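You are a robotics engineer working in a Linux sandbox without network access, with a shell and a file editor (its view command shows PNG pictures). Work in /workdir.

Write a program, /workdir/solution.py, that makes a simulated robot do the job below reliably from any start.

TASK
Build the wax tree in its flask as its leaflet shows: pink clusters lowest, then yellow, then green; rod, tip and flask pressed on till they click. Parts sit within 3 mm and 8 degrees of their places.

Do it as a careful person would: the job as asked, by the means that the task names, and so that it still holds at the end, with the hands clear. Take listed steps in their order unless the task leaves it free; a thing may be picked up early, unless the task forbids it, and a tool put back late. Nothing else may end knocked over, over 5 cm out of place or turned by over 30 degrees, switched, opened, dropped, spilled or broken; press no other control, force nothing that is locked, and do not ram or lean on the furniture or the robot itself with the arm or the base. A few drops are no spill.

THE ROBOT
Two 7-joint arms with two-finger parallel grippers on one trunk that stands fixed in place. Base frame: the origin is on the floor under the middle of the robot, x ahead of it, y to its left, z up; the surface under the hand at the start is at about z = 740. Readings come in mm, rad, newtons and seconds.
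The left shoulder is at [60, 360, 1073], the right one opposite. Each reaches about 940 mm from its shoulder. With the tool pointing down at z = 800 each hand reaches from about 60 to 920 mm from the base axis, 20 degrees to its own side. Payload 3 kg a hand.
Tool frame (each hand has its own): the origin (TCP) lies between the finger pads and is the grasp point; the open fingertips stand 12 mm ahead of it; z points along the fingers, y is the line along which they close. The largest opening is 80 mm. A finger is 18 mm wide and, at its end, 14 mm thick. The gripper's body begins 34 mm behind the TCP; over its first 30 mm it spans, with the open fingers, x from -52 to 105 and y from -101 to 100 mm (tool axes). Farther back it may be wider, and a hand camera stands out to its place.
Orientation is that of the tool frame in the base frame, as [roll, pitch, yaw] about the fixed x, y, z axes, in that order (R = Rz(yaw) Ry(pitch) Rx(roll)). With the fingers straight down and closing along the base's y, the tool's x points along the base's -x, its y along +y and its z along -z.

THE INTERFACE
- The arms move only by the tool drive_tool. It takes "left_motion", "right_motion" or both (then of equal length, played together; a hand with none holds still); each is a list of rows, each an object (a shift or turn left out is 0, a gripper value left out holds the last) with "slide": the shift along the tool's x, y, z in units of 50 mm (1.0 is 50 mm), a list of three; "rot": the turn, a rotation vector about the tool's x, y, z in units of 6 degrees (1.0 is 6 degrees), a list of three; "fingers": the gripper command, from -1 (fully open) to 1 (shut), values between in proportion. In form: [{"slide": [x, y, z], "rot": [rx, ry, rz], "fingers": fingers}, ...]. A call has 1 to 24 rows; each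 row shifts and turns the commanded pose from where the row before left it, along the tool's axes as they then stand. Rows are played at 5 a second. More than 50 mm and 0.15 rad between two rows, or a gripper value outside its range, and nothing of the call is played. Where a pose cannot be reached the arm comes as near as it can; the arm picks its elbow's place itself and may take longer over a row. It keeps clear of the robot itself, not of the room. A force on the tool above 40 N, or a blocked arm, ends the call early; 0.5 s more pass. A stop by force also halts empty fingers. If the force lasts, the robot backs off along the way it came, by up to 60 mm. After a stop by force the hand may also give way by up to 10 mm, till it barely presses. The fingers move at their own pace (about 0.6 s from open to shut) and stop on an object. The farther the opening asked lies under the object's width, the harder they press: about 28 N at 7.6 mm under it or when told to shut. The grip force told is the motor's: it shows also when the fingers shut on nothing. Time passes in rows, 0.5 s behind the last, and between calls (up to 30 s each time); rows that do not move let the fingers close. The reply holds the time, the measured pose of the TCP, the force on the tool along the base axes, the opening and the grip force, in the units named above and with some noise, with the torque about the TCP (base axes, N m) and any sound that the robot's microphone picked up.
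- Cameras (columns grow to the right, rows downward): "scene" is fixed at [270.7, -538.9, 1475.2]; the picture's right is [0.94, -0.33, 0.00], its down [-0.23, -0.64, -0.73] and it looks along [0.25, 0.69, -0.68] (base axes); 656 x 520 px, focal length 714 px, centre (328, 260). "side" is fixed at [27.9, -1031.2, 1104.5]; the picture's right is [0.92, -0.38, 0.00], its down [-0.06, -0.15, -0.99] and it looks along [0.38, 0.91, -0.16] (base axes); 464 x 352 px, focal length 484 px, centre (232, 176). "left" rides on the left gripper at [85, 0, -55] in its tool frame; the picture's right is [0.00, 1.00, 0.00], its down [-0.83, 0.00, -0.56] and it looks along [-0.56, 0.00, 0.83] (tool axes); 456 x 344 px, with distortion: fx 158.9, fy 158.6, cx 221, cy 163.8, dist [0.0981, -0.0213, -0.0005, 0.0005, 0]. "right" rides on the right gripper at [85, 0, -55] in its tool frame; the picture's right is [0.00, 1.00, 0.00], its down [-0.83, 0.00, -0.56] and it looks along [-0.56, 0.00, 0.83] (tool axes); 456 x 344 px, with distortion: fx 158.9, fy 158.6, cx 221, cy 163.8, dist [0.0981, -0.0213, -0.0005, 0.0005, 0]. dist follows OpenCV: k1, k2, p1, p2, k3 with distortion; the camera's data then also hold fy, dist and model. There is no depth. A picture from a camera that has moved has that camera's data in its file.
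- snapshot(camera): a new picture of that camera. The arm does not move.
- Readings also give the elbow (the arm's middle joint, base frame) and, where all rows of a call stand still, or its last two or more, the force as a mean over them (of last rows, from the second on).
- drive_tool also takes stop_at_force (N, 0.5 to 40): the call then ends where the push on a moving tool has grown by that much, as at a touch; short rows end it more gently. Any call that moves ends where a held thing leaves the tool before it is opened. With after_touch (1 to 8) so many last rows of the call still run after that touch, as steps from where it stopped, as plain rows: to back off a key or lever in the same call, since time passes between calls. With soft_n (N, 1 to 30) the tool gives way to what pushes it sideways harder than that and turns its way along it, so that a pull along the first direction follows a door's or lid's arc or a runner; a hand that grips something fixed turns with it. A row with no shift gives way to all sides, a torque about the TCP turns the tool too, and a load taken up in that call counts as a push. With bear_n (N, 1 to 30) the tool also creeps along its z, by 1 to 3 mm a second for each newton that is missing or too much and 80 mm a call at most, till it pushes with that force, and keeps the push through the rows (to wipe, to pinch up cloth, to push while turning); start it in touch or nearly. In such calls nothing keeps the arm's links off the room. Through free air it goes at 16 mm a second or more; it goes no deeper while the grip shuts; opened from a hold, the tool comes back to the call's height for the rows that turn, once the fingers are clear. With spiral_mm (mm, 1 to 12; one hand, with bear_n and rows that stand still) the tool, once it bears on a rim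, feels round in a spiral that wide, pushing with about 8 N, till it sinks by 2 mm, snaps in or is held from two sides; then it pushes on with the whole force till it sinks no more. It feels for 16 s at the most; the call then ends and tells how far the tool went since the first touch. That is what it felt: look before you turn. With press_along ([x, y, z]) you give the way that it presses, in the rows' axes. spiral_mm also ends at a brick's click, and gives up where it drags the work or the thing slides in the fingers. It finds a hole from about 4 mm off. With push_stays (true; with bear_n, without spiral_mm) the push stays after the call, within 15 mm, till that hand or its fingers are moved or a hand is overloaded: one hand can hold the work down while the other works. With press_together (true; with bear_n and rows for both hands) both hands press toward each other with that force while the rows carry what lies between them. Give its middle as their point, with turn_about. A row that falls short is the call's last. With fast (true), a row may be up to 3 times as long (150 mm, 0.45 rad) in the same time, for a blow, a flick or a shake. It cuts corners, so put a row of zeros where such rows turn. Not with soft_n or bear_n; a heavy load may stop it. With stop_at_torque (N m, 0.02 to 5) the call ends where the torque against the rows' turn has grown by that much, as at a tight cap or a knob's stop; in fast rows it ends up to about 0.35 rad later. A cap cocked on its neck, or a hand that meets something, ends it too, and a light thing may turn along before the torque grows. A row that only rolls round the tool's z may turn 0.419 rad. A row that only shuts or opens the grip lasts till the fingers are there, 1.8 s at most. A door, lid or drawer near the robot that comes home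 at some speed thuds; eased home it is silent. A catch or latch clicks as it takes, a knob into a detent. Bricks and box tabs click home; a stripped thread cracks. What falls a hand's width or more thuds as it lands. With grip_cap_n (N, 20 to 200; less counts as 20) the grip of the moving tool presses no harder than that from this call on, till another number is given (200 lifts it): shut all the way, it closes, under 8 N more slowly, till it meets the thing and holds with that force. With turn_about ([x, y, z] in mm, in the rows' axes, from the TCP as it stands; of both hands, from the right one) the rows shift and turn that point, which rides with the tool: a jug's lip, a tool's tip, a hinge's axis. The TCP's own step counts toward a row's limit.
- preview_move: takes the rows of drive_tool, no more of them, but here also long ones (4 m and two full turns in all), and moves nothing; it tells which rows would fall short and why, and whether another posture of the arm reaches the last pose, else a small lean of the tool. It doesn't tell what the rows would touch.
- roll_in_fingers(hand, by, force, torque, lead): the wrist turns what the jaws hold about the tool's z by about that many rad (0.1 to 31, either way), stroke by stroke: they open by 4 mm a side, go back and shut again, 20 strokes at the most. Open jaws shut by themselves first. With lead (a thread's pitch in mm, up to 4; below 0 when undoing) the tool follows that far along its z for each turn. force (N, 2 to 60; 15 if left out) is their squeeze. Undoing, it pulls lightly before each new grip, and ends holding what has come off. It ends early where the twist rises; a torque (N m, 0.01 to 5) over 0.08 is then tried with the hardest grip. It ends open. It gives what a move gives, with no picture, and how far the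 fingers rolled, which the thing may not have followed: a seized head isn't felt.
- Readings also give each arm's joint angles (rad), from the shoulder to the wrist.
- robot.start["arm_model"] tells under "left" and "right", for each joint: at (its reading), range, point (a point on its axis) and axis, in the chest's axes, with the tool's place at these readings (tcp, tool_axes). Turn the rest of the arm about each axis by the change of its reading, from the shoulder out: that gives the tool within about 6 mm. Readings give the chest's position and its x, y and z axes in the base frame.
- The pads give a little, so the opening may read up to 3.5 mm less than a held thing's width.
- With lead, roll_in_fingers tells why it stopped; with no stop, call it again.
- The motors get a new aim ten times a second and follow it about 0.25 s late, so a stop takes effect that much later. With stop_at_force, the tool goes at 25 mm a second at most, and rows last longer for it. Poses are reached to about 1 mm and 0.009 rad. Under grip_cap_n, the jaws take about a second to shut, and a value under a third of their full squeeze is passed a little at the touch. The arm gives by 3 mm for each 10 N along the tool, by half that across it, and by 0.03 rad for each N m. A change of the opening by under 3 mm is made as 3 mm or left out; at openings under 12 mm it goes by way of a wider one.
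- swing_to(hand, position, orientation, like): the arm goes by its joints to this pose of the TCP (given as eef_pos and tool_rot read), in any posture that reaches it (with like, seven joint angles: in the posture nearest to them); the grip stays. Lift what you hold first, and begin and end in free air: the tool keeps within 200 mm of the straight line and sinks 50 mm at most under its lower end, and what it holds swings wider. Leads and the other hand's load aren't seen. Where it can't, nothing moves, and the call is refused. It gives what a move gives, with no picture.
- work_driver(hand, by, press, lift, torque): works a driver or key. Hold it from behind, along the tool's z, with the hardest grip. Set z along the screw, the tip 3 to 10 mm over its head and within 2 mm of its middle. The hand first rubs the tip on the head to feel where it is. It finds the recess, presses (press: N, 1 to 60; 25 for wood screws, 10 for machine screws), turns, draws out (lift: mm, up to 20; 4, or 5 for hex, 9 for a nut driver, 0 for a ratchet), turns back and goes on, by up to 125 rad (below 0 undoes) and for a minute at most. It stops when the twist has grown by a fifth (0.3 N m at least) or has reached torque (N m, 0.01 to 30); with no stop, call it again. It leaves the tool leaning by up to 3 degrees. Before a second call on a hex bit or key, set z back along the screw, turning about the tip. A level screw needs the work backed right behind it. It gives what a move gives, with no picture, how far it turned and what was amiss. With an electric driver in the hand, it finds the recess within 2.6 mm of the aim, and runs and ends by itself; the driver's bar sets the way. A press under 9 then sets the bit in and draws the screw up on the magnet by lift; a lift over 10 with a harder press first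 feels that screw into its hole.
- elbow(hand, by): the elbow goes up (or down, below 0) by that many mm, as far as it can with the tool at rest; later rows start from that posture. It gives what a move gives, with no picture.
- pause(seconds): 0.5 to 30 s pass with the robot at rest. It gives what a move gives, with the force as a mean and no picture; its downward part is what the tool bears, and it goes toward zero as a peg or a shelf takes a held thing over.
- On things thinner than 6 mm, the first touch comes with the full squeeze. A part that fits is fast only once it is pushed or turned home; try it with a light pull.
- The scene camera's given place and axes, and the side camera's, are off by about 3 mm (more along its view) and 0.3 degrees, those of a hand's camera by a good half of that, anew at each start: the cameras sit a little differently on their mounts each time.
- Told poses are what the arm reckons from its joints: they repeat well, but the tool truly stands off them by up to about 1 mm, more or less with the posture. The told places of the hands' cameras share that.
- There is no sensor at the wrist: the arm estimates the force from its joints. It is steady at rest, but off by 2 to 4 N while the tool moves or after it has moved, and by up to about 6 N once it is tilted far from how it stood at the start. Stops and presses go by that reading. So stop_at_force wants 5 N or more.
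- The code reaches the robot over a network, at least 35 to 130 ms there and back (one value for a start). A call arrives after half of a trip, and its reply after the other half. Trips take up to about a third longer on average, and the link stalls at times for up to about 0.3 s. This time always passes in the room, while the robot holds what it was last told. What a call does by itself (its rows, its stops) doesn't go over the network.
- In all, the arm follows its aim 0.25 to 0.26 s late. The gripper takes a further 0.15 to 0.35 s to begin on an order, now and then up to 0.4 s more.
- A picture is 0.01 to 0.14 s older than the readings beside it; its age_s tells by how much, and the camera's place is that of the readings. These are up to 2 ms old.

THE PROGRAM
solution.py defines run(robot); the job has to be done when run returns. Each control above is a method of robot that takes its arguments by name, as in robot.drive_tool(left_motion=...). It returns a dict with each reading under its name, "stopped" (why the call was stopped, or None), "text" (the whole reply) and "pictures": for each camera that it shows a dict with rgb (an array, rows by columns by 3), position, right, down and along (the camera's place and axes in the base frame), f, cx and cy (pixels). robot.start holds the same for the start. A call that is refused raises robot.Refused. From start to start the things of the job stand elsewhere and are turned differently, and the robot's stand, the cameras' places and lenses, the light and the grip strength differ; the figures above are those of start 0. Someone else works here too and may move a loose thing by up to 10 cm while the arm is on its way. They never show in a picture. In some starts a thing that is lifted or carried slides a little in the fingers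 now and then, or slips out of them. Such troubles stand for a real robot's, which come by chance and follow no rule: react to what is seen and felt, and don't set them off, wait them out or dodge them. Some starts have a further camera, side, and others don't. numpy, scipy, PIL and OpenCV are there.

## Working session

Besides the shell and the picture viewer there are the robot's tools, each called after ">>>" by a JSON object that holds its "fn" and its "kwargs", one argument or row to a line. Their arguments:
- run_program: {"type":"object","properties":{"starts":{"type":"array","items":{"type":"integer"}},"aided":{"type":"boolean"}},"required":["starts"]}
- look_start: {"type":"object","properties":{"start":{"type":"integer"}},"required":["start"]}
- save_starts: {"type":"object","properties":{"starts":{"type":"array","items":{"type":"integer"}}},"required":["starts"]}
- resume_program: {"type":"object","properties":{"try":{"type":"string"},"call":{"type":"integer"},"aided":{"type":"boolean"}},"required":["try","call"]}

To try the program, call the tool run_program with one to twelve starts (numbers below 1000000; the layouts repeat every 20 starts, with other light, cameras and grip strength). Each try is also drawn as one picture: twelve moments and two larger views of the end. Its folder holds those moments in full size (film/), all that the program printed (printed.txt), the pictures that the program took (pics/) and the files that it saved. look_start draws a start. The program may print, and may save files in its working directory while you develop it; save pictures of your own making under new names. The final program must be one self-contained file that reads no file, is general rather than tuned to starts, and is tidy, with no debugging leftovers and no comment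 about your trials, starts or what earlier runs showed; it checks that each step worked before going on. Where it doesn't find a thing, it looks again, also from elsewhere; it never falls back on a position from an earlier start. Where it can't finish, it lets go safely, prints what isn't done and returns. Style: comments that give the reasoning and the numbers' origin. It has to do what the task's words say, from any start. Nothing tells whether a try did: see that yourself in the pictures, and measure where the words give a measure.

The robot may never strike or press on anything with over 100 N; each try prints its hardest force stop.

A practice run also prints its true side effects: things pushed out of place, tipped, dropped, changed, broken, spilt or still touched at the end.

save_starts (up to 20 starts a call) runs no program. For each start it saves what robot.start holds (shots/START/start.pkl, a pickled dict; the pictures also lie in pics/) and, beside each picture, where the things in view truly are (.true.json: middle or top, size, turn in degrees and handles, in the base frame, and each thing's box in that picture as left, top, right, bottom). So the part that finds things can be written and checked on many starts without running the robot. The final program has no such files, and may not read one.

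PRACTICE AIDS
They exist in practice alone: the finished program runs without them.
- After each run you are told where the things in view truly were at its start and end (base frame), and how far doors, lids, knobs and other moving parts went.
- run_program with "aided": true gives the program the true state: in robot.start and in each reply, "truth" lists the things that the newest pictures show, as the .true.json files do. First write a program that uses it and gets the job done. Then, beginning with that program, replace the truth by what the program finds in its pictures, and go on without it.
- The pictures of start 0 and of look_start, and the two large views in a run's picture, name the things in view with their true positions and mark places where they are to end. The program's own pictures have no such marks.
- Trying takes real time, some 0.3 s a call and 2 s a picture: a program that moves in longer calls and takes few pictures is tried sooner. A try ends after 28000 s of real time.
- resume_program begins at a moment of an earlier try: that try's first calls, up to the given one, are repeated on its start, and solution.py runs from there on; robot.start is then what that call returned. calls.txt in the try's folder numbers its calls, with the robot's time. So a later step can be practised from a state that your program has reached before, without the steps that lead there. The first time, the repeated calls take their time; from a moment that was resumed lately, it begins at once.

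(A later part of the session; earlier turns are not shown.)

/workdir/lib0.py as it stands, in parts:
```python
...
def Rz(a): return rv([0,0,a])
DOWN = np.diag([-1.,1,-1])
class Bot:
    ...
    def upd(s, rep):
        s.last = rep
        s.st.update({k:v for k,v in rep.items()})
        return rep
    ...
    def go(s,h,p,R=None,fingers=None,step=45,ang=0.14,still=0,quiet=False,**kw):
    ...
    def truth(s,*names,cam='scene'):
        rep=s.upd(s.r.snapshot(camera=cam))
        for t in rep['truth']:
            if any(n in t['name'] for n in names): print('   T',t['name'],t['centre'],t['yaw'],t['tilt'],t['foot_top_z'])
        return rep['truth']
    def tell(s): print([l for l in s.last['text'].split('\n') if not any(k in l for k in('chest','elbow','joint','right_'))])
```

>>> {"fn": "run_program", "kwargs": {
  "starts": [34],
  "aided": true
}}

```text
start 34: the program ran to its end; ended at 141 s after 205 calls; force stops 0; side effects: wax tier1 broken; wax tier3 broken; wax tier5 broken; picture: runs/012_start34/film.png
truly, at the start (base frame, mm): sprue base middle [538.0, 123.0, 748.0], turned -154.0 degrees; bead cluster middle [605.0, -144.0, 746.0], turned 19.0 degrees; bead cluster middle [650.0, 357.0, 746.0], turned 83.0 degrees; disc cluster middle [486.0, 285.0, 746.0], turned 177.0 degrees; disc cluster middle [563.0, 326.0, 746.0], turned 109.0 degrees; earring cluster middle [436.0, 173.0, 746.0], turned 12.0 degrees; earring cluster middle [710.0, 260.0, 746.0], turned 63.0 degrees; earring cluster middle [641.0, 239.0, 746.0], turned -7.0 degrees; earring cluster middle [432.0, -32.0, 746.0], turned 78.0 degrees; flask sleeve middle [427.0, 54.0, 757.0], turned 33.0 degrees; sprue rod middle [655.0, 20.0, 805.0], turned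 -90.0 degrees; wax tip middle [536.0, 255.0, 747.0], turned 150.0 degrees; casting flask middle [739.0, 110.0, 770.0], turned -99.0 degrees; end plate middle [508.0, -280.0, 753.0], turned -90.0 degrees; hatch panel middle [640.0, -263.0, 786.0], turned 180.0 degrees; barrel panel middle [640.0, -305.0, 786.0], turned 0.0 degrees
truly, at the end (base frame, mm): sprue base middle [538.0, 123.0, 748.0], turned -154.0 degrees; bead cluster middle [605.0, -145.0, 746.0], turned 19.0 degrees; bead cluster middle [650.0, 357.0, 746.0], turned 83.0 degrees; disc cluster middle [487.0, 285.0, 746.0], turned 179.0 degrees; disc cluster middle [563.0, 326.0, 746.0], turned 109.0 degrees; earring cluster middle [437.0, 174.0, 746.0], turned 13.0 degrees; earring cluster middle [710.0, 260.0, 746.0], turned 63.0 degrees; earring cluster middle [641.0, 239.0, 746.0], turned -7.0 degrees; earring cluster middle [432.0, -32.0, 746.0], turned 78.0 degrees; flask sleeve middle [427.0, 54.0, 757.0], turned 33.0 degrees; sprue rod middle [655.0, 20.0, 805.0], turned -90.0 degrees; wax tip middle [537.0, 255.0, 747.0], turned 151.0 degrees; casting flask middle [739.0, 110.0, 770.0], turned -99.0 degrees; bearing bush middle [408.0, -425.0, 748.0], turned -90.0 degrees; shaft spacer middle [475.0, -398.0, 751.0], turned -90.0 degrees; contact ring middle [465.0, -454.0, 746.0], turned -90.0 degrees
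dict_keys(['stopped', 'text', 'taken', 'truth', 'pictures'])
--- wax tip 757
   17 1.4:17.2/0.1 1.4:17.2/0.1 1.4:17.2/0.1 1.4:17.2/0.1 1.4:17.2/0.1 1.4:17.2/0.1 1.4:17.2/0.1 3.0:17.2/0.1 4.1:17.2/0.1
   16 1.2:15.8/41.3 1.2:15.8/41.3 1.2:15.8/41.3 1.2:15.8/41.3 1.2:15.8/41.3 1.2:15.8/41.3 1.2:15.8/41.3 2.8:15.8/41.1 3.9:15.8/41.2
   15.5 1.6:16.2/17.4 1.6:16.2/17.4 1.6:16.2/17.4 1.6:16.2/17.4 1.6:16.2/17.4 1.6:16.2/17.4 1.6:16.2/17.4 3.2:16.2/17.3 4.3:16.2/17.7
   15 1.6:16.2/17.6 1.6:16.2/17.6 1.6:16.2/17.6 1.6:16.2/17.6 1.6:16.2/17.6 1.6:16.2/17.6 1.6:16.2/17.6 3.2:16.2/18.1 4.3:16.2/17.9
   14 1.4:16.2/16.4 1.4:16.2/16.4 1.4:16.2/16.4 1.4:16.2/16.4 1.4:16.2/16.4 1.4:16.2/16.4 1.4:16.2/16.4 3.0:16.2/16.0 4.1:16.2/16.6
--- bead cluster 756
   16 5.6:16.5/1.0 5.6:16.5/1.0 5.6:16.5/1.0 5.6:16.5/1.0 5.6:16.5/1.0 5.6:16.5/1.0 5.6:16.5/1.0 7.2:16.5/1.4 8.3:16.5/1.5
   15.5 1.2:16.2/4.0 1.2:16.2/4.0 1.2:16.2/4.0 1.2:16.2/4.0 1.2:16.2/4.0 1.2:16.2/4.0 1.2:16.2/4.0 2.8:16.2/3.7 3.8:16.2/3.2
   15 1.9:12.2/44.0CRACK 1.9:12.2/44.0 1.9:12.2/44.0 1.9:12.2/44.0 1.9:12.2/44.0 1.9:12.2/44.0 1.9:12.2/44.0 3.5:14.5/0.0 4.6:14.5/0.0
   14.5 1.4:14.5/0.0 1.4:14.5/0.0 1.4:14.5/0.0 1.4:14.5/0.0 1.4:14.5/0.0 1.4:14.5/0.0 1.4:14.5/0.0 3.1:14.5/0.0 4.2:14.5/0.0
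   13 1.7:13.5/0.1 1.7:13.5/0.1 1.7:13.5/0.1 1.7:13.5/0.1 1.7:13.5/0.1 1.7:13.5/0.1 1.7:13.5/0.1 3.3:13.5/0.2 4.4:13.5/0.1
--- disc cluster 756
   16 1.2:16.2/3.0 1.2:16.2/3.0 1.2:16.2/3.0 1.2:16.2/3.0 1.2:16.2/3.0 1.2:16.2/3.0 1.2:16.2/3.0 2.8:16.2/2.5 3.9:16.2/2.8
   15.5 1.2:16.2/3.9 1.2:16.2/3.9 1.2:16.2/3.9 1.2:16.2/3.9 1.2:16.2/3.9 1.2:16.2/3.9 1.2:16.2/3.9 2.8:16.2/4.3 3.8:16.2/3.6
   15 1.4:11.6/31.2CRACK 1.4:11.6/31.2 1.4:11.6/31.2 1.4:11.6/31.2 1.4:11.6/31.2 1.4:11.6/31.2 1.4:11.6/31.2 2.9:14.9/0.0 4.0:14.9/0.0
--- earring cluster 756
   16.5 1.2:16.8/0.9 1.2:16.8/0.9 1.2:16.8/0.9 1.2:16.8/0.9 1.2:16.8/0.9 1.2:16.8/0.9 1.2:16.8/0.9 3.1:16.8/0.5 4.1:16.8/0.2
   16 1.2:16.5/2.6 1.2:16.5/2.6 1.2:16.5/2.6 1.2:16.5/2.6 1.2:16.5/2.6 1.2:16.5/2.6 1.2:16.5/2.6 2.7:16.5/2.5 3.8:16.5/2.5
   15.5 1.4:11.9/27.3CRACK 1.4:11.9/27.3 1.4:11.9/27.3 1.4:11.9/27.3 1.4:11.9/27.3 1.4:11.9/27.3 1.4:11.9/27.3 3.0:15.5/0.1 4.0:15.5/0.0
   15 1.2:15.5/0.1 1.2:15.5/0.1 1.2:15.5/0.1 1.2:15.5/0.1 1.2:15.5/0.1 1.2:15.5/0.1 1.2:15.5/0.1 2.7:15.5/0.0 3.8:15.5/0.1
```

```bash
cd /workdir
cat lib0.py > solution.py; cat >> solution.py <<'EOF'
def wrap(a,per): return (a+per/2)%per-per/2
def run(robot):
    b=Bot(robot); L='left'
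    T=robot.start['truth']
    def get(n): return [t for t in T if t['name']==n]
    def fing(w): return 1-w/40
    def grip(w,**k):
        b.upd(robot.drive_tool(left_motion=[{'fingers':fing(w)}],**k)); return b.st['left_gripper_width'],b.st['left_grip_force'],'crack' in b.last['text']
    b.go('right',[350,-400,1100],DOWN,quiet=True)
    rod=np.array(get('sprue rod')[0]['centre']); fl=np.array(get('casting flask')[0]['centre'])
    rng=np.random.default_rng(int(robot.start['left_eef_pos'][0]*10))
    log=[]
    for t in get('bead cluster')+get('disc cluster')+get('earring cluster'):
        c=np.array(t['centre']); yaw=wrap(np.radians(t['yaw']),np.pi)
        if np.linalg.norm((c-rod)[:2])<125 or np.linalg.norm((c-fl)[:2])<175 or c[0]>rod[0]+40 or c[1]<rod[1]-130: continue
        R=Rz(yaw)@DOWN
        q=b.cmd[L][0]; b.go(L,[q[0],q[1],max(q[2],900)],quiet=True)
        b.go(L,[c[0],c[1],900],R,fingers=fing(30),quiet=True); b.go(L,[c[0],c[1],785],R,quiet=True); 
        t=min([u for u in b.truth(cam='left') if u['name']==t['name']],key=lambda u:np.linalg.norm(np.array(u['centre'])-c))
        if np.linalg.norm(np.array(t['centre'])-c)>3: print('moved'); continue
        z=float(rng.choice([754.5,757.5]))
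        w=float(rng.choice([16.8,16.4,16.0] if 'earr' in t['name'] else [16.1,15.8]))
        out=[]
        for k in range(10):
            Rk=Rz(np.radians(rng.uniform(-2,2)))@R
            b.go(L,np.array([c[0],c[1],z])+rng.uniform(-.6,.6)*R[:,0],Rk,step=12,quiet=True)
            pre=b.st['left_gripper_width']
            r=grip(w); r2=grip(30); out.append((pre,r[0],r[1],r[2] or r2[2]))
            if out[-1][3]: break
        print(t['name'][:4],z,w,' '.join('%s>%s/%s'%r[:3]+('CRACK' if r[3] else '') for r in out))
        log.append((t['name'],z,w,out))
    pickle.dump(log,open('grip.pkl','wb'))
EOF
```

```text
(no output)
```

>>> {"fn": "run_program", "kwargs": {
  "starts": [21,22,23,24],
  "aided": true
}}

```text
start 21: the program ran to its end; ended at 193 s after 151 calls; force stops 0; side effects: wax tier2 broken; wax tier5 broken; wax tier6 broken; wax tier8 is still touched; picture: runs/013_start21/film.png
truly, at the start (base frame, mm): sprue base middle [734.0, 231.0, 748.0], turned 81.0 degrees; bead cluster middle [745.0, 124.0, 746.0], turned -64.0 degrees; bead cluster middle [650.0, 152.0, 746.0], turned 2.0 degrees; disc cluster middle [592.0, 388.0, 746.0], turned 114.0 degrees; disc cluster middle [851.0, 326.0, 746.0], turned -56.0 degrees; earring cluster middle [566.0, 128.0, 746.0], turned 56.0 degrees; earring cluster middle [559.0, 239.0, 746.0], turned 94.0 degrees; earring cluster middle [622.0, 307.0, 746.0], turned 101.0 degrees; earring cluster middle [583.0, 7.0, 746.0], turned 119.0 degrees; flask sleeve middle [626.0, -125.0, 757.0], turned 75.0 degrees; sprue rod middle [755.0, 20.0, 805.0], turned -90.0 degrees; wax tip middle [630.0, 94.0, 747.0], turned 17.0 degrees; casting flask middle [795.0, -117.0, 770.0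], turned -92.0 degrees; end plate middle [608.0, -280.0, 753.0], turned -90.0 degrees; hatch panel middle [740.0, -263.0, 786.0], turned 180.0 degrees; barrel panel middle [740.0, -305.0, 786.0], turned 0.0 degrees
truly, at the end (base frame, mm): sprue base middle [734.0, 231.0, 748.0], turned 81.0 degrees; bead cluster middle [745.0, 124.0, 746.0], turned -64.0 degrees; bead cluster middle [650.0, 152.0, 746.0], turned 2.0 degrees; disc cluster middle [592.0, 388.0, 746.0], turned 114.0 degrees; disc cluster middle [851.0, 326.0, 746.0], turned -56.0 degrees; earring cluster middle [557.0, 241.0, 757.0], turned -88.0 degrees; earring cluster middle [559.0, 238.0, 746.0], turned 93.0 degrees; earring cluster middle [622.0, 307.0, 746.0], turned 100.0 degrees; earring cluster middle [589.0, 10.0, 746.0], turned 119.0 degrees; flask sleeve middle [626.0, -125.0, 757.0], turned 75.0 degrees; sprue rod middle [755.0, 20.0, 805.0], turned -90.0 degrees; wax tip middle [630.0, 94.0, 747.0], turned 17.0 degrees; casting flask middle [795.0, -117.0, 770.0], turned -92.0 degrees; end plate middle [608.0, -280.0, 753.0], turned -90.0 degrees; hatch panel middle [740.0, -263.0, 786.0], turned 180.0 degrees; barrel panel middle [740.0, -305.0, 786.0], turned 0.0 degrees
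bead 754.5 15.8 30.1>14.1/27.5CRACK
disc 754.5 16.1 29.7>16.3/2.2 30.4>16.5/0.6 30.6>16.5/0.0 30.6>16.1/0.6 29.9>16.1/0.4 29.9>16.1/0.5 29.9>16.1/0.0 30.1>16.1/0.1 30.1>16.1/0.0 30.1>16.1/0.0
earr 757.5 16.4 30.1>16.5/1.0 29.5>16.5/0.0 30.6>16.7/1.5 29.7>16.9/0.0 29.9>16.1/7.7 29.9>16.5/1.9 30.4>16.9/1.3 29.7>16.1/7.4 29.9>16.5/1.7 29.5>16.5/0.9
earr 757.5 16.4 29.7>14.7/26.0CRACK
earr 757.5 16.8 30.4>16.5/0.9 29.7>16.5/0.2 29.5>16.5/0.0 29.5>16.5/0.0 29.5>16.5/0.3 29.5>16.7/1.1 29.7>16.9/0.4 29.9>16.9/0.4 29.9>17.2/0.7 30.1>17.2/0.2
earr 757.5 16.4 30.1>16.5/1.4 30.4>16.5/0.8 29.5>16.7/0.5 29.7>16.7/0.1 29.7>16.7/0.0 29.7>16.7/0.1 29.7>16.7/0.1 29.7>16.7/0.1 29.7>16.7/0.2 29.7>16.7/0.0

start 22: the program ran to its end; ended at 235 s after 189 calls; force stops 0; side effects: wax tier2 broken; wax tier3 broken; wax tier5 broken; wax tier6 broken; wax tier7 broken; wax tier8 broken; picture: runs/013_start22/film.png
truly, at the start (base frame, mm): sprue base middle [408.0, -88.0, 748.0], turned -1.0 degrees; bead cluster middle [518.0, 177.0, 746.0], turned 97.0 degrees; bead cluster middle [523.0, 456.0, 746.0], turned 37.0 degrees; disc cluster middle [609.0, 358.0, 746.0], turned -169.0 degrees; disc cluster middle [343.0, 26.0, 746.0], turned 82.0 degrees; earring cluster middle [542.0, 265.0, 746.0], turned 105.0 degrees; earring cluster middle [442.0, 269.0, 746.0], turned -10.0 degrees; earring cluster middle [524.0, 393.0, 746.0], turned -174.0 degrees; earring cluster middle [411.0, 208.0, 746.0], turned -102.0 degrees; flask sleeve middle [507.0, 78.0, 757.0], turned 31.0 degrees; sprue rod middle [605.0, 70.0, 805.0], turned -90.0 degrees; wax tip middle [442.0, 342.0, 747.0], turned -50.0 degrees; casting flask middle [621.0, -110.0, 770.0], turned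 -129.0 degrees; hatch panel middle [590.0, -213.0, 786.0], turned 180.0 degrees; barrel panel middle [590.0, -255.0, 786.0], turned 0.0 degrees; barrel panel middle [590.0, -293.0, 786.0], turned 0.0 degrees
truly, at the end (base frame, mm): sprue base middle [408.0, -88.0, 748.0], turned -1.0 degrees; bead cluster middle [518.0, 178.0, 746.0], turned 97.0 degrees; bead cluster middle [523.0, 456.0, 746.0], turned 37.0 degrees; disc cluster middle [609.0, 358.0, 746.0], turned -170.0 degrees; disc cluster middle [344.0, 26.0, 746.0], turned 82.0 degrees; earring cluster middle [533.0, 262.0, 746.0], turned 101.0 degrees; earring cluster middle [405.0, 208.0, 768.0], turned 73.0 degrees; earring cluster middle [404.0, 209.0, 757.0], turned -100.0 degrees; earring cluster middle [403.0, 210.0, 746.0], turned -101.0 degrees; flask sleeve middle [507.0, 78.0, 757.0], turned 31.0 degrees; sprue rod middle [605.0, 70.0, 805.0], turned -90.0 degrees; wax tip middle [442.0, 342.0, 747.0], turned -50.0 degrees; casting flask middle [621.0, -110.0, 770.0], turned -129.0 degrees; bearing bush middle [358.0, -375.0, 748.0], turned -90.0 degrees; contact ring middle [415.0, -404.0, 746.0], turned -90.0 degrees; shaft spacer middle [425.0, -348.0, 751.0], turned -90.0 degrees
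bead 754.5 16.1 29.8>16.3/2.5 30.4>16.4/0.0 30.4>16.6/0.3 29.5>16.6/0.1 29.5>16.6/0.2 29.5>16.6/0.2 29.5>16.6/0.0 29.5>16.6/0.0 29.5>16.6/0.0 29.5>16.6/0.1
bead 754.5 15.8 29.5>16.3/2.9 30.4>13.6/28.2CRACK
disc 754.5 15.8 30.0>15.4/0.1CRACK
disc 757.5 16.1 30.4>16.6/0.4 30.5>16.6/0.0 30.5>16.6/0.2 29.5>16.6/0.2 29.5>16.6/0.1 29.5>16.6/0.1 29.5>16.6/0.1 29.5>16.6/0.1 29.5>16.6/0.0 29.5>16.6/0.1
earr 754.5 16.0 29.5>16.2/3.1 30.2>16.6/1.1 29.5>16.4/2.9 30.4>15.2/32.4CRACK
earr 754.5 16.4 29.6>16.2/8.1 30.2>16.6/1.0 29.5>16.7/0.8 29.8>16.7/0.2 29.8>16.7/0.2 29.8>16.7/0.1 29.8>16.7/0.0 29.8>16.8/0.1 29.8>16.8/0.0 29.8>16.8/0.1
earr 757.5 16.0 29.8>17.0/5.4 30.0>16.6/1.7 29.6>16.6/3.6 29.6>16.4/3.1 30.4>14.2/27.6CRACK
earr 754.5 16.8 29.8>16.9/0.7 29.9>16.9/0.3 29.9>17.2/0.6 30.1>17.2/0.2 30.1>17.2/0.1 30.1>17.2/0.3 30.2>17.2/0.0 30.2>17.2/0.1 30.2>17.2/0.1 30.2>17.0/0.0CRACK

start 23: the program ran to its end; ended at 119 s after 114 calls; force stops 0; side effects: wax tier7 broken; picture: runs/013_start23/film.png
truly, at the start (base frame, mm): sprue base middle [386.0, 56.0, 748.0], turned 145.0 degrees; bead cluster middle [423.0, 467.0, 746.0], turned -52.0 degrees; bead cluster middle [369.0, 273.0, 746.0], turned 162.0 degrees; disc cluster middle [445.0, 153.0, 746.0], turned 41.0 degrees; disc cluster middle [605.0, 54.0, 746.0], turned -107.0 degrees; earring cluster middle [593.0, 365.0, 746.0], turned 178.0 degrees; earring cluster middle [539.0, 210.0, 746.0], turned 20.0 degrees; earring cluster middle [601.0, 442.0, 746.0], turned -137.0 degrees; earring cluster middle [660.0, 300.0, 746.0], turned 134.0 degrees; flask sleeve middle [497.0, 23.0, 757.0], turned -8.0 degrees; sprue rod middle [605.0, 120.0, 805.0], turned -90.0 degrees; wax tip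 middle [546.0, 136.0, 747.0], turned -83.0 degrees; casting flask middle [659.0, -57.0, 770.0], turned 26.0 degrees; hatch panel middle [590.0, -163.0, 786.0], turned 180.0 degrees; barrel panel middle [590.0, -205.0, 786.0], turned 0.0 degrees; barrel panel middle [590.0, -243.0, 786.0], turned 0.0 degrees
truly, at the end (base frame, mm): sprue base middle [386.0, 56.0, 748.0], turned 145.0 degrees; bead cluster middle [421.0, 520.0, 746.0], turned -49.0 degrees; bead cluster middle [369.0, 273.0, 746.0], turned 162.0 degrees; disc cluster middle [445.0, 153.0, 746.0], turned 41.0 degrees; disc cluster middle [605.0, 54.0, 746.0], turned -107.0 degrees; earring cluster middle [593.0, 365.0, 746.0], turned 179.0 degrees; earring cluster middle [539.0, 210.0, 746.0], turned 20.0 degrees; earring cluster middle [599.0, 442.0, 746.0], turned -137.0 degrees; earring cluster middle [660.0, 300.0, 746.0], turned 134.0 degrees; flask sleeve middle [497.0, 23.0, 757.0], turned -8.0 degrees; sprue rod middle [605.0, 120.0, 805.0], turned -90.0 degrees; wax tip middle [546.0, 136.0, 747.0], turned -83.0 degrees; casting flask middle [659.0, -57.0, 770.0], turned 26.0 degrees; wax tree leaflet middle [831.0, 273.0, 873.0], turned -95.0 degrees; bearing bush middle [358.0, -325.0, 748.0], turned -90.0 degrees; contact ring middle [415.0, -354.0, 746.0], turned -90.0 degrees
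moved
bead 757.5 16.1 29.7>16.4/1.6 30.4>16.4/0.4 30.4>16.4/0.0 29.4>16.4/0.1 29.4>16.4/0.1 29.4>16.4/0.0 29.4>16.4/0.1 29.4>16.4/0.1 29.4>16.4/0.0 29.4>16.4/0.0
disc 757.5 16.1 29.4>16.4/0.0 29.4>16.4/0.0 29.4>16.4/0.1 29.4>16.4/0.1 29.4>16.4/0.1 29.4>16.4/0.0 29.4>16.4/0.0 29.4>16.4/0.1 29.4>16.4/0.1 29.4>16.4/0.1
earr 757.5 16.8 29.4>16.8/1.1 29.7>16.8/0.2 29.7>16.8/0.1 29.7>16.8/0.1 29.7>16.8/0.1 29.7>16.8/0.0 29.7>16.8/0.0 29.7>16.8/0.1 29.7>16.8/0.1 29.7>16.8/0.1
earr 754.5 16.0 29.7>13.3/20.2CRACK

start 24: the program ran to its end; ended at 233 s after 202 calls; force stops 0; side effects: wax tier1 broken; wax tier6 is still touched; picture: runs/013_start24/film.png
truly, at the start (base frame, mm): sprue base middle [722.0, 251.0, 748.0], turned -166.0 degrees; bead cluster middle [566.0, 416.0, 746.0], turned 173.0 degrees; bead cluster middle [646.0, 162.0, 746.0], turned -151.0 degrees; disc cluster middle [598.0, 86.0, 746.0], turned -42.0 degrees; disc cluster middle [385.0, 266.0, 746.0], turned -99.0 degrees; earring cluster middle [648.0, 346.0, 746.0], turned 40.0 degrees; earring cluster middle [562.0, 232.0, 746.0], turned 144.0 degrees; earring cluster middle [522.0, -2.0, 746.0], turned -1.0 degrees; earring cluster middle [413.0, 116.0, 746.0], turned -90.0 degrees; flask sleeve middle [439.0, -84.0, 757.0], turned -154.0 degrees; sprue rod middle [655.0, 20.0, 805.0], turned -90.0 degrees; wax tip middle [517.0, 163.0, 747.0], turned -144.0 degrees; casting flask middle [643.0, -125.0, 770.0], turned 148.0 degrees; hatch panel middle [640.0, -263.0, 786.0], turned 180.0 degrees; barrel panel middle [640.0, -305.0, 786.0], turned 0.0 degrees; barrel panel middle [640.0, -343.0, 786.0], turned 0.0 degrees
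truly, at the end (base frame, mm): sprue base middle [722.0, 251.0, 748.0], turned -166.0 degrees; bead cluster middle [566.0, 416.0, 746.0], turned 172.0 degrees; bead cluster middle [646.0, 162.0, 746.0], turned -150.0 degrees; disc cluster middle [598.0, 86.0, 746.0], turned -42.0 degrees; disc cluster middle [385.0, 266.0, 746.0], turned -99.0 degrees; earring cluster middle [647.0, 346.0, 746.0], turned 41.0 degrees; earring cluster middle [420.0, 116.0, 757.0], turned 89.0 degrees; earring cluster middle [522.0, -2.0, 746.0], turned -1.0 degrees; earring cluster middle [415.0, 115.0, 746.0], turned -91.0 degrees; flask sleeve middle [439.0, -84.0, 757.0], turned -154.0 degrees; sprue rod middle [655.0, 20.0, 805.0], turned -90.0 degrees; wax tip middle [517.0, 163.0, 747.0], turned -144.0 degrees; casting flask middle [643.0, -125.0, 770.0], turned 148.0 degrees; bearing bush middle [408.0, -425.0, 748.0], turned -90.0 degrees; shaft spacer middle [475.0, -398.0, 751.0], turned -90.0 degrees; contact ring middle [465.0, -454.0, 746.0], turned -90.0 degrees
bead 754.5 16.1 30.4>16.4/0.5 30.4>16.4/0.6 29.6>16.4/0.2 29.6>16.4/0.0 29.6>16.4/0.1 29.6>16.4/0.1 29.6>16.4/0.0 29.6>16.4/0.1 29.6>13.4/20.6CRACK
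bead 754.5 16.1 30.0>16.4/1.0 30.4>16.4/0.6 30.4>16.4/0.1 30.4>16.0/8.1 30.0>16.4/0.9 30.4>16.4/0.1 30.4>16.4/0.1 30.4>16.4/0.1 30.4>16.4/0.1 30.4>16.4/0.0
disc 757.5 16.1 30.4>16.4/0.1 30.4>16.4/0.0 29.6>16.4/0.0 29.6>16.4/0.1 29.6>16.4/0.0 29.6>16.4/0.1 29.6>16.6/0.1 29.6>16.6/0.1 29.6>16.6/0.1 29.6>16.6/0.0
earr 757.5 16.8 29.6>16.6/0.3 29.6>16.8/0.7 29.8>17.0/0.7 30.0>17.2/0.7 30.0>17.2/0.1 30.0>17.2/0.0 30.0>17.2/0.0 30.0>17.2/0.1 30.0>17.2/0.1 30.2>17.2/0.1
earr 754.5 16.4 30.2>16.8/3.0 29.8>16.8/0.1 29.8>16.8/0.1 29.8>16.8/0.0 29.8>16.8/0.0 29.8>16.8/0.1 29.8>16.8/0.1 29.8>16.8/0.0 29.8>16.8/0.1 29.8>16.8/0.0
earr 754.5 16.8 29.8>17.0/0.0 30.0>17.2/0.4 30.0>17.2/0.0 30.0>17.2/0.0 30.0>17.2/0.0 30.0>17.2/0.1 30.0>17.2/0.1 30.0>17.2/0.1 30.0>16.4/7.5 30.4>16.8/1.3
```

```bash
cd /workdir
cat lib0.py > solution.py; cat >> solution.py <<'EOF'
def wrap(a,per): return (a+per/2)%per-per/2
def run(robot):
    b=Bot(robot); L='left'
    T=robot.start['truth']
    def get(n): return [t for t in T if t['name']==n]
    def fing(w): return 1-w/40
    def grip(w,**k):
        t0=b.st['time']; b.upd(robot.drive_tool(left_motion=[{'fingers':fing(w)}],**k)); return '%s:%s/%s(%.1f)%s'%(round(w,1),b.st['left_gripper_width'],b.st['left_grip_force'],b.st['time']-t0,'CRACK' if 'crack' in b.last['text'] else '')
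    b.go('right',[350,-400,1100],DOWN,quiet=True)
    print('air small steps')
    for d in (0.5,1,1.3,1.6,2,2.5,2.9,3.2,3.6,4.3):
        a=grip(26); a=grip(19); w=b.st['left_gripper_width']; print('  ',d,a,grip(w-d))
    c=np.array(get('wax tip')[0]['centre']); R=Rz(-1.57)@DOWN
    b.go(L,[c[0],c[1],900],R,fingers=fing(30),quiet=True); b.go(L,[c[0],c[1],757],R,quiet=True)
    for pre in (30,20):
        for w in (17.4,17.1,16.8,16.5,16.2,15.9,15.6):
            print(pre,' '.join(grip(pre)[len(str(pre))+1:].split('/')[0]+'>'+grip(w) for k in range(4)))
    for pre in (19.5,19,18.5):
        for d in (1.7,2.2):
            print(pre,' '.join((grip(26) and grip(pre)).split(':')[1].split('/')[0]+'>'+grip(b.st['left_gripper_width']-d) for k in range(4)))
    grip(24)
    for f in (2,4):
        r=b.upd(robot.roll_in_fingers(hand=L,by=-0.1,force=f,lead=-0.1)); b.tell()
        grip(24)
    r=b.upd(robot.roll_in_fingers(hand=L,by=0.1,force=3)); b.tell()
EOF
```

```text
(no output)
```

>>> {"fn": "run_program", "kwargs": {
  "starts": [34],
  "aided": true
}}

```text
start 34: the program ran to its end; ended at 289 s after 223 calls; force stops 0; side effects: none; picture: runs/014_start34/film.png
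truly, at the start (base frame, mm): sprue base middle [538.0, 123.0, 748.0], turned -154.0 degrees; bead cluster middle [605.0, -144.0, 746.0], turned 19.0 degrees; bead cluster middle [650.0, 357.0, 746.0], turned 83.0 degrees; disc cluster middle [486.0, 285.0, 746.0], turned 177.0 degrees; disc cluster middle [563.0, 326.0, 746.0], turned 109.0 degrees; earring cluster middle [436.0, 173.0, 746.0], turned 12.0 degrees; earring cluster middle [710.0, 260.0, 746.0], turned 63.0 degrees; earring cluster middle [641.0, 239.0, 746.0], turned -7.0 degrees; earring cluster middle [432.0, -32.0, 746.0], turned 78.0 degrees; flask sleeve middle [427.0, 54.0, 757.0], turned 33.0 degrees; sprue rod middle [655.0, 20.0, 805.0], turned -90.0 degrees; wax tip middle [536.0, 255.0, 747.0], turned 150.0 degrees; casting flask middle [739.0, 110.0, 770.0], turned -99.0 degrees; end plate middle [508.0, -280.0, 753.0], turned -90.0 degrees; hatch panel middle [640.0, -263.0, 786.0], turned 180.0 degrees; barrel panel middle [640.0, -305.0, 786.0], turned 0.0 degrees
truly, at the end (base frame, mm): sprue base middle [538.0, 123.0, 748.0], turned -154.0 degrees; bead cluster middle [605.0, -144.0, 746.0], turned 19.0 degrees; bead cluster middle [650.0, 357.0, 746.0], turned 83.0 degrees; disc cluster middle [486.0, 285.0, 746.0], turned 177.0 degrees; disc cluster middle [563.0, 326.0, 746.0], turned 109.0 degrees; earring cluster middle [436.0, 173.0, 746.0], turned 12.0 degrees; earring cluster middle [710.0, 260.0, 746.0], turned 63.0 degrees; earring cluster middle [641.0, 239.0, 746.0], turned -7.0 degrees; earring cluster middle [432.0, -32.0, 746.0], turned 78.0 degrees; flask sleeve middle [427.0, 54.0, 757.0], turned 33.0 degrees; sprue rod middle [655.0, 20.0, 805.0], turned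 -90.0 degrees; wax tip middle [537.0, 255.0, 747.0], turned 157.0 degrees; casting flask middle [739.0, 110.0, 770.0], turned -99.0 degrees; bearing bush middle [408.0, -425.0, 748.0], turned -90.0 degrees; wax tree leaflet middle [898.0, 174.0, 873.0], turned -91.0 degrees; shaft spacer middle [475.0, -398.0, 751.0], turned -90.0 degrees
.0) 29.7>16.2:15.8/40.2(1.4) 29.7>16.2:15.8/40.2(1.3) 29.7>16.2:16.2/10.6(1.0)
30 30.4>15.9:15.8/41.6(1.4) 29.7>15.9:15.8/41.8(1.4) 29.7>15.9:15.8/41.5(1.5) 29.7>15.9:15.8/41.7(1.6)
30 29.7>15.6:16.2/17.8(1.4) 30.0>15.6:16.2/16.6(1.1) 30.4>15.6:16.2/17.0(1.0) 30.4>15.6:16.2/16.2(1.3)
20 20.1>17.4:17.2/0.1(1.3) 20.1>17.4:17.2/0.0(1.3) 20.1>17.4:17.2/0.1(1.3) 20.1>17.4:17.2/0.0(1.3)
20 20.1>17.1:17.2/0.1(1.3) 20.1>17.1:17.2/0.1(1.3) 20.1>17.1:17.2/0.1(1.3) 20.1>17.1:17.2/0.0(1.3)
20 20.1>16.8:17.2/0.1(1.3) 20.1>16.8:17.2/0.0(1.3) 20.1>16.8:17.2/0.0(1.3) 20.1>16.8:17.2/0.2(1.4)
20 20.1>16.5:16.8/1.9(1.3) 19.8>16.5:16.8/1.1(1.3) 19.8>16.5:16.8/0.2(1.3) 19.8>16.5:16.8/0.6(1.3)
20 19.8>16.2:16.5/2.8(1.4) 19.5>16.2:16.2/10.3(1.3) 20.5>16.2:16.2/11.3(1.0) 20.5>16.2:15.8/40.5(1.4)
20 19.8>15.9:15.8/41.1(1.5) 19.8>15.9:15.8/41.2(1.5) 19.8>15.9:15.8/41.8(1.5) 19.8>15.9:15.8/40.9(1.4)
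20 19.8>15.6:16.2/16.7(1.0) 20.1>15.6:16.2/17.6(1.2) 20.1>15.6:16.2/16.0(1.2) 20.1>15.6:16.2/16.7(1.0)
19.5 19.1>17.4:19.1/0.0(0.7) 19.1>17.4:19.1/0.1(0.8) 19.1>17.4:19.1/0.1(0.8) 19.1>17.4:19.1/0.0(0.8)
19.5 19.1>16.9:16.8/2.5(1.3) 19.8>17.6:16.8/1.1(1.3) 19.8>17.6:16.8/0.1(1.3) 19.8>17.6:16.8/0.1(1.3)
19 18.8>17.1:16.5/3.6(1.3) 18.5>16.8:16.5/4.0(1.3) 18.5>16.8:18.5/0.0(0.8) 18.5>16.8:18.5/0.0(0.8)
19 18.5>16.3:16.5/3.9(1.3) 18.5>16.3:16.5/4.2(1.3) 18.5>16.3:16.5/4.7(1.3) 18.5>16.3:16.5/4.1(1.3)
18.5 18.5>16.8:18.5/0.1(0.8) 18.5>16.8:18.5/0.2(0.8) 18.5>16.8:18.5/0.1(0.7) 18.5>16.8:18.5/0.1(0.8)
18.5 18.5>16.3:16.5/4.6(1.4) 18.5>16.3:16.5/4.9(1.4) 18.5>16.3:16.5/4.8(1.3) 18.5>16.3:16.5/4.4(1.3)
['time: 276.1', 'left_eef_pos: [536.5, 254.7, 756.7]', 'left_tool_rot: [-3.141, -0.003, 1.672]', 'left_ft_force: [0.5, -0.3, -0.2]', 'left_mean force: [0.52, -0.27, -0.28]', 'left_torque: [-0.02, 0.04, -0.1]', 'left_gripper_width: 26.1', 'left_grip_force: 0.0', 'fingers rolled: -0.105', 'strokes: 1']
['time: 282.6', 'left_eef_pos: [536.6, 254.8, 756.7]', 'left_tool_rot: [-3.141, -0.004, 1.766]', 'left_ft_force: [-0.3, -0.7, 0.1]', 'left_mean force: [-0.31, -0.55, -0.02]', 'left_torque: [0.05, -0.02, -0.07]', 'left_gripper_width: 26.1', 'left_grip_force: 0.0', 'fingers rolled: -0.105', 'strokes: 1']
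['time: 289.1', 'left_eef_pos: [536.4, 254.4, 756.9]', 'left_tool_rot: [3.141, -0.004, 1.672]', 'left_ft_force: [-0.3, -0.4, -0.2]', 'left_mean force: [-0.36, -0.42, -0.21]', 'left_torque: [-0.02, 0.06, -0.15]', 'left_gripper_width: 26.1', 'left_grip_force: 0.2', 'fingers rolled: 0.105', 'strokes: 1']
```

```bash
cd /workdir; head -12 runs/014*/printed.txt
```

```text
air small steps
   0.5 19:19.1/0.2(1.0) 18.6:19.1/0.1(0.7)
   1 19:19.1/0.0(1.2) 18.1:19.1/0.0(0.8)
   1.3 19:19.1/0.0(1.0) 17.8:19.1/0.1(0.8)
   1.6 19:19.1/0.0(1.2) 17.5:19.1/0.1(0.8)
   2 19:19.1/0.1(1.2) 17.1:16.2/0.1(1.3)
   2.5 19:19.1/0.1(1.1) 16.6:16.2/0.1(1.3)
   2.9 19:19.1/0.0(1.2) 16.2:16.2/0.1(1.3)
   3.2 19:19.1/0.1(1.0) 15.9:16.2/0.0(1.3)
   3.6 19:19.1/0.0(1.2) 15.5:15.2/0.1(1.3)
   4.3 19:19.1/0.0(1.0) 14.8:15.2/0.0(1.2)
30 30.0>17.4:17.2/0.0(1.1) 30.0>17.4:17.2/0.0(1.2) 30.0>17.4:17.2/0.0(1.2) 30.0>17.4:17.2/0.0(1.0)
```

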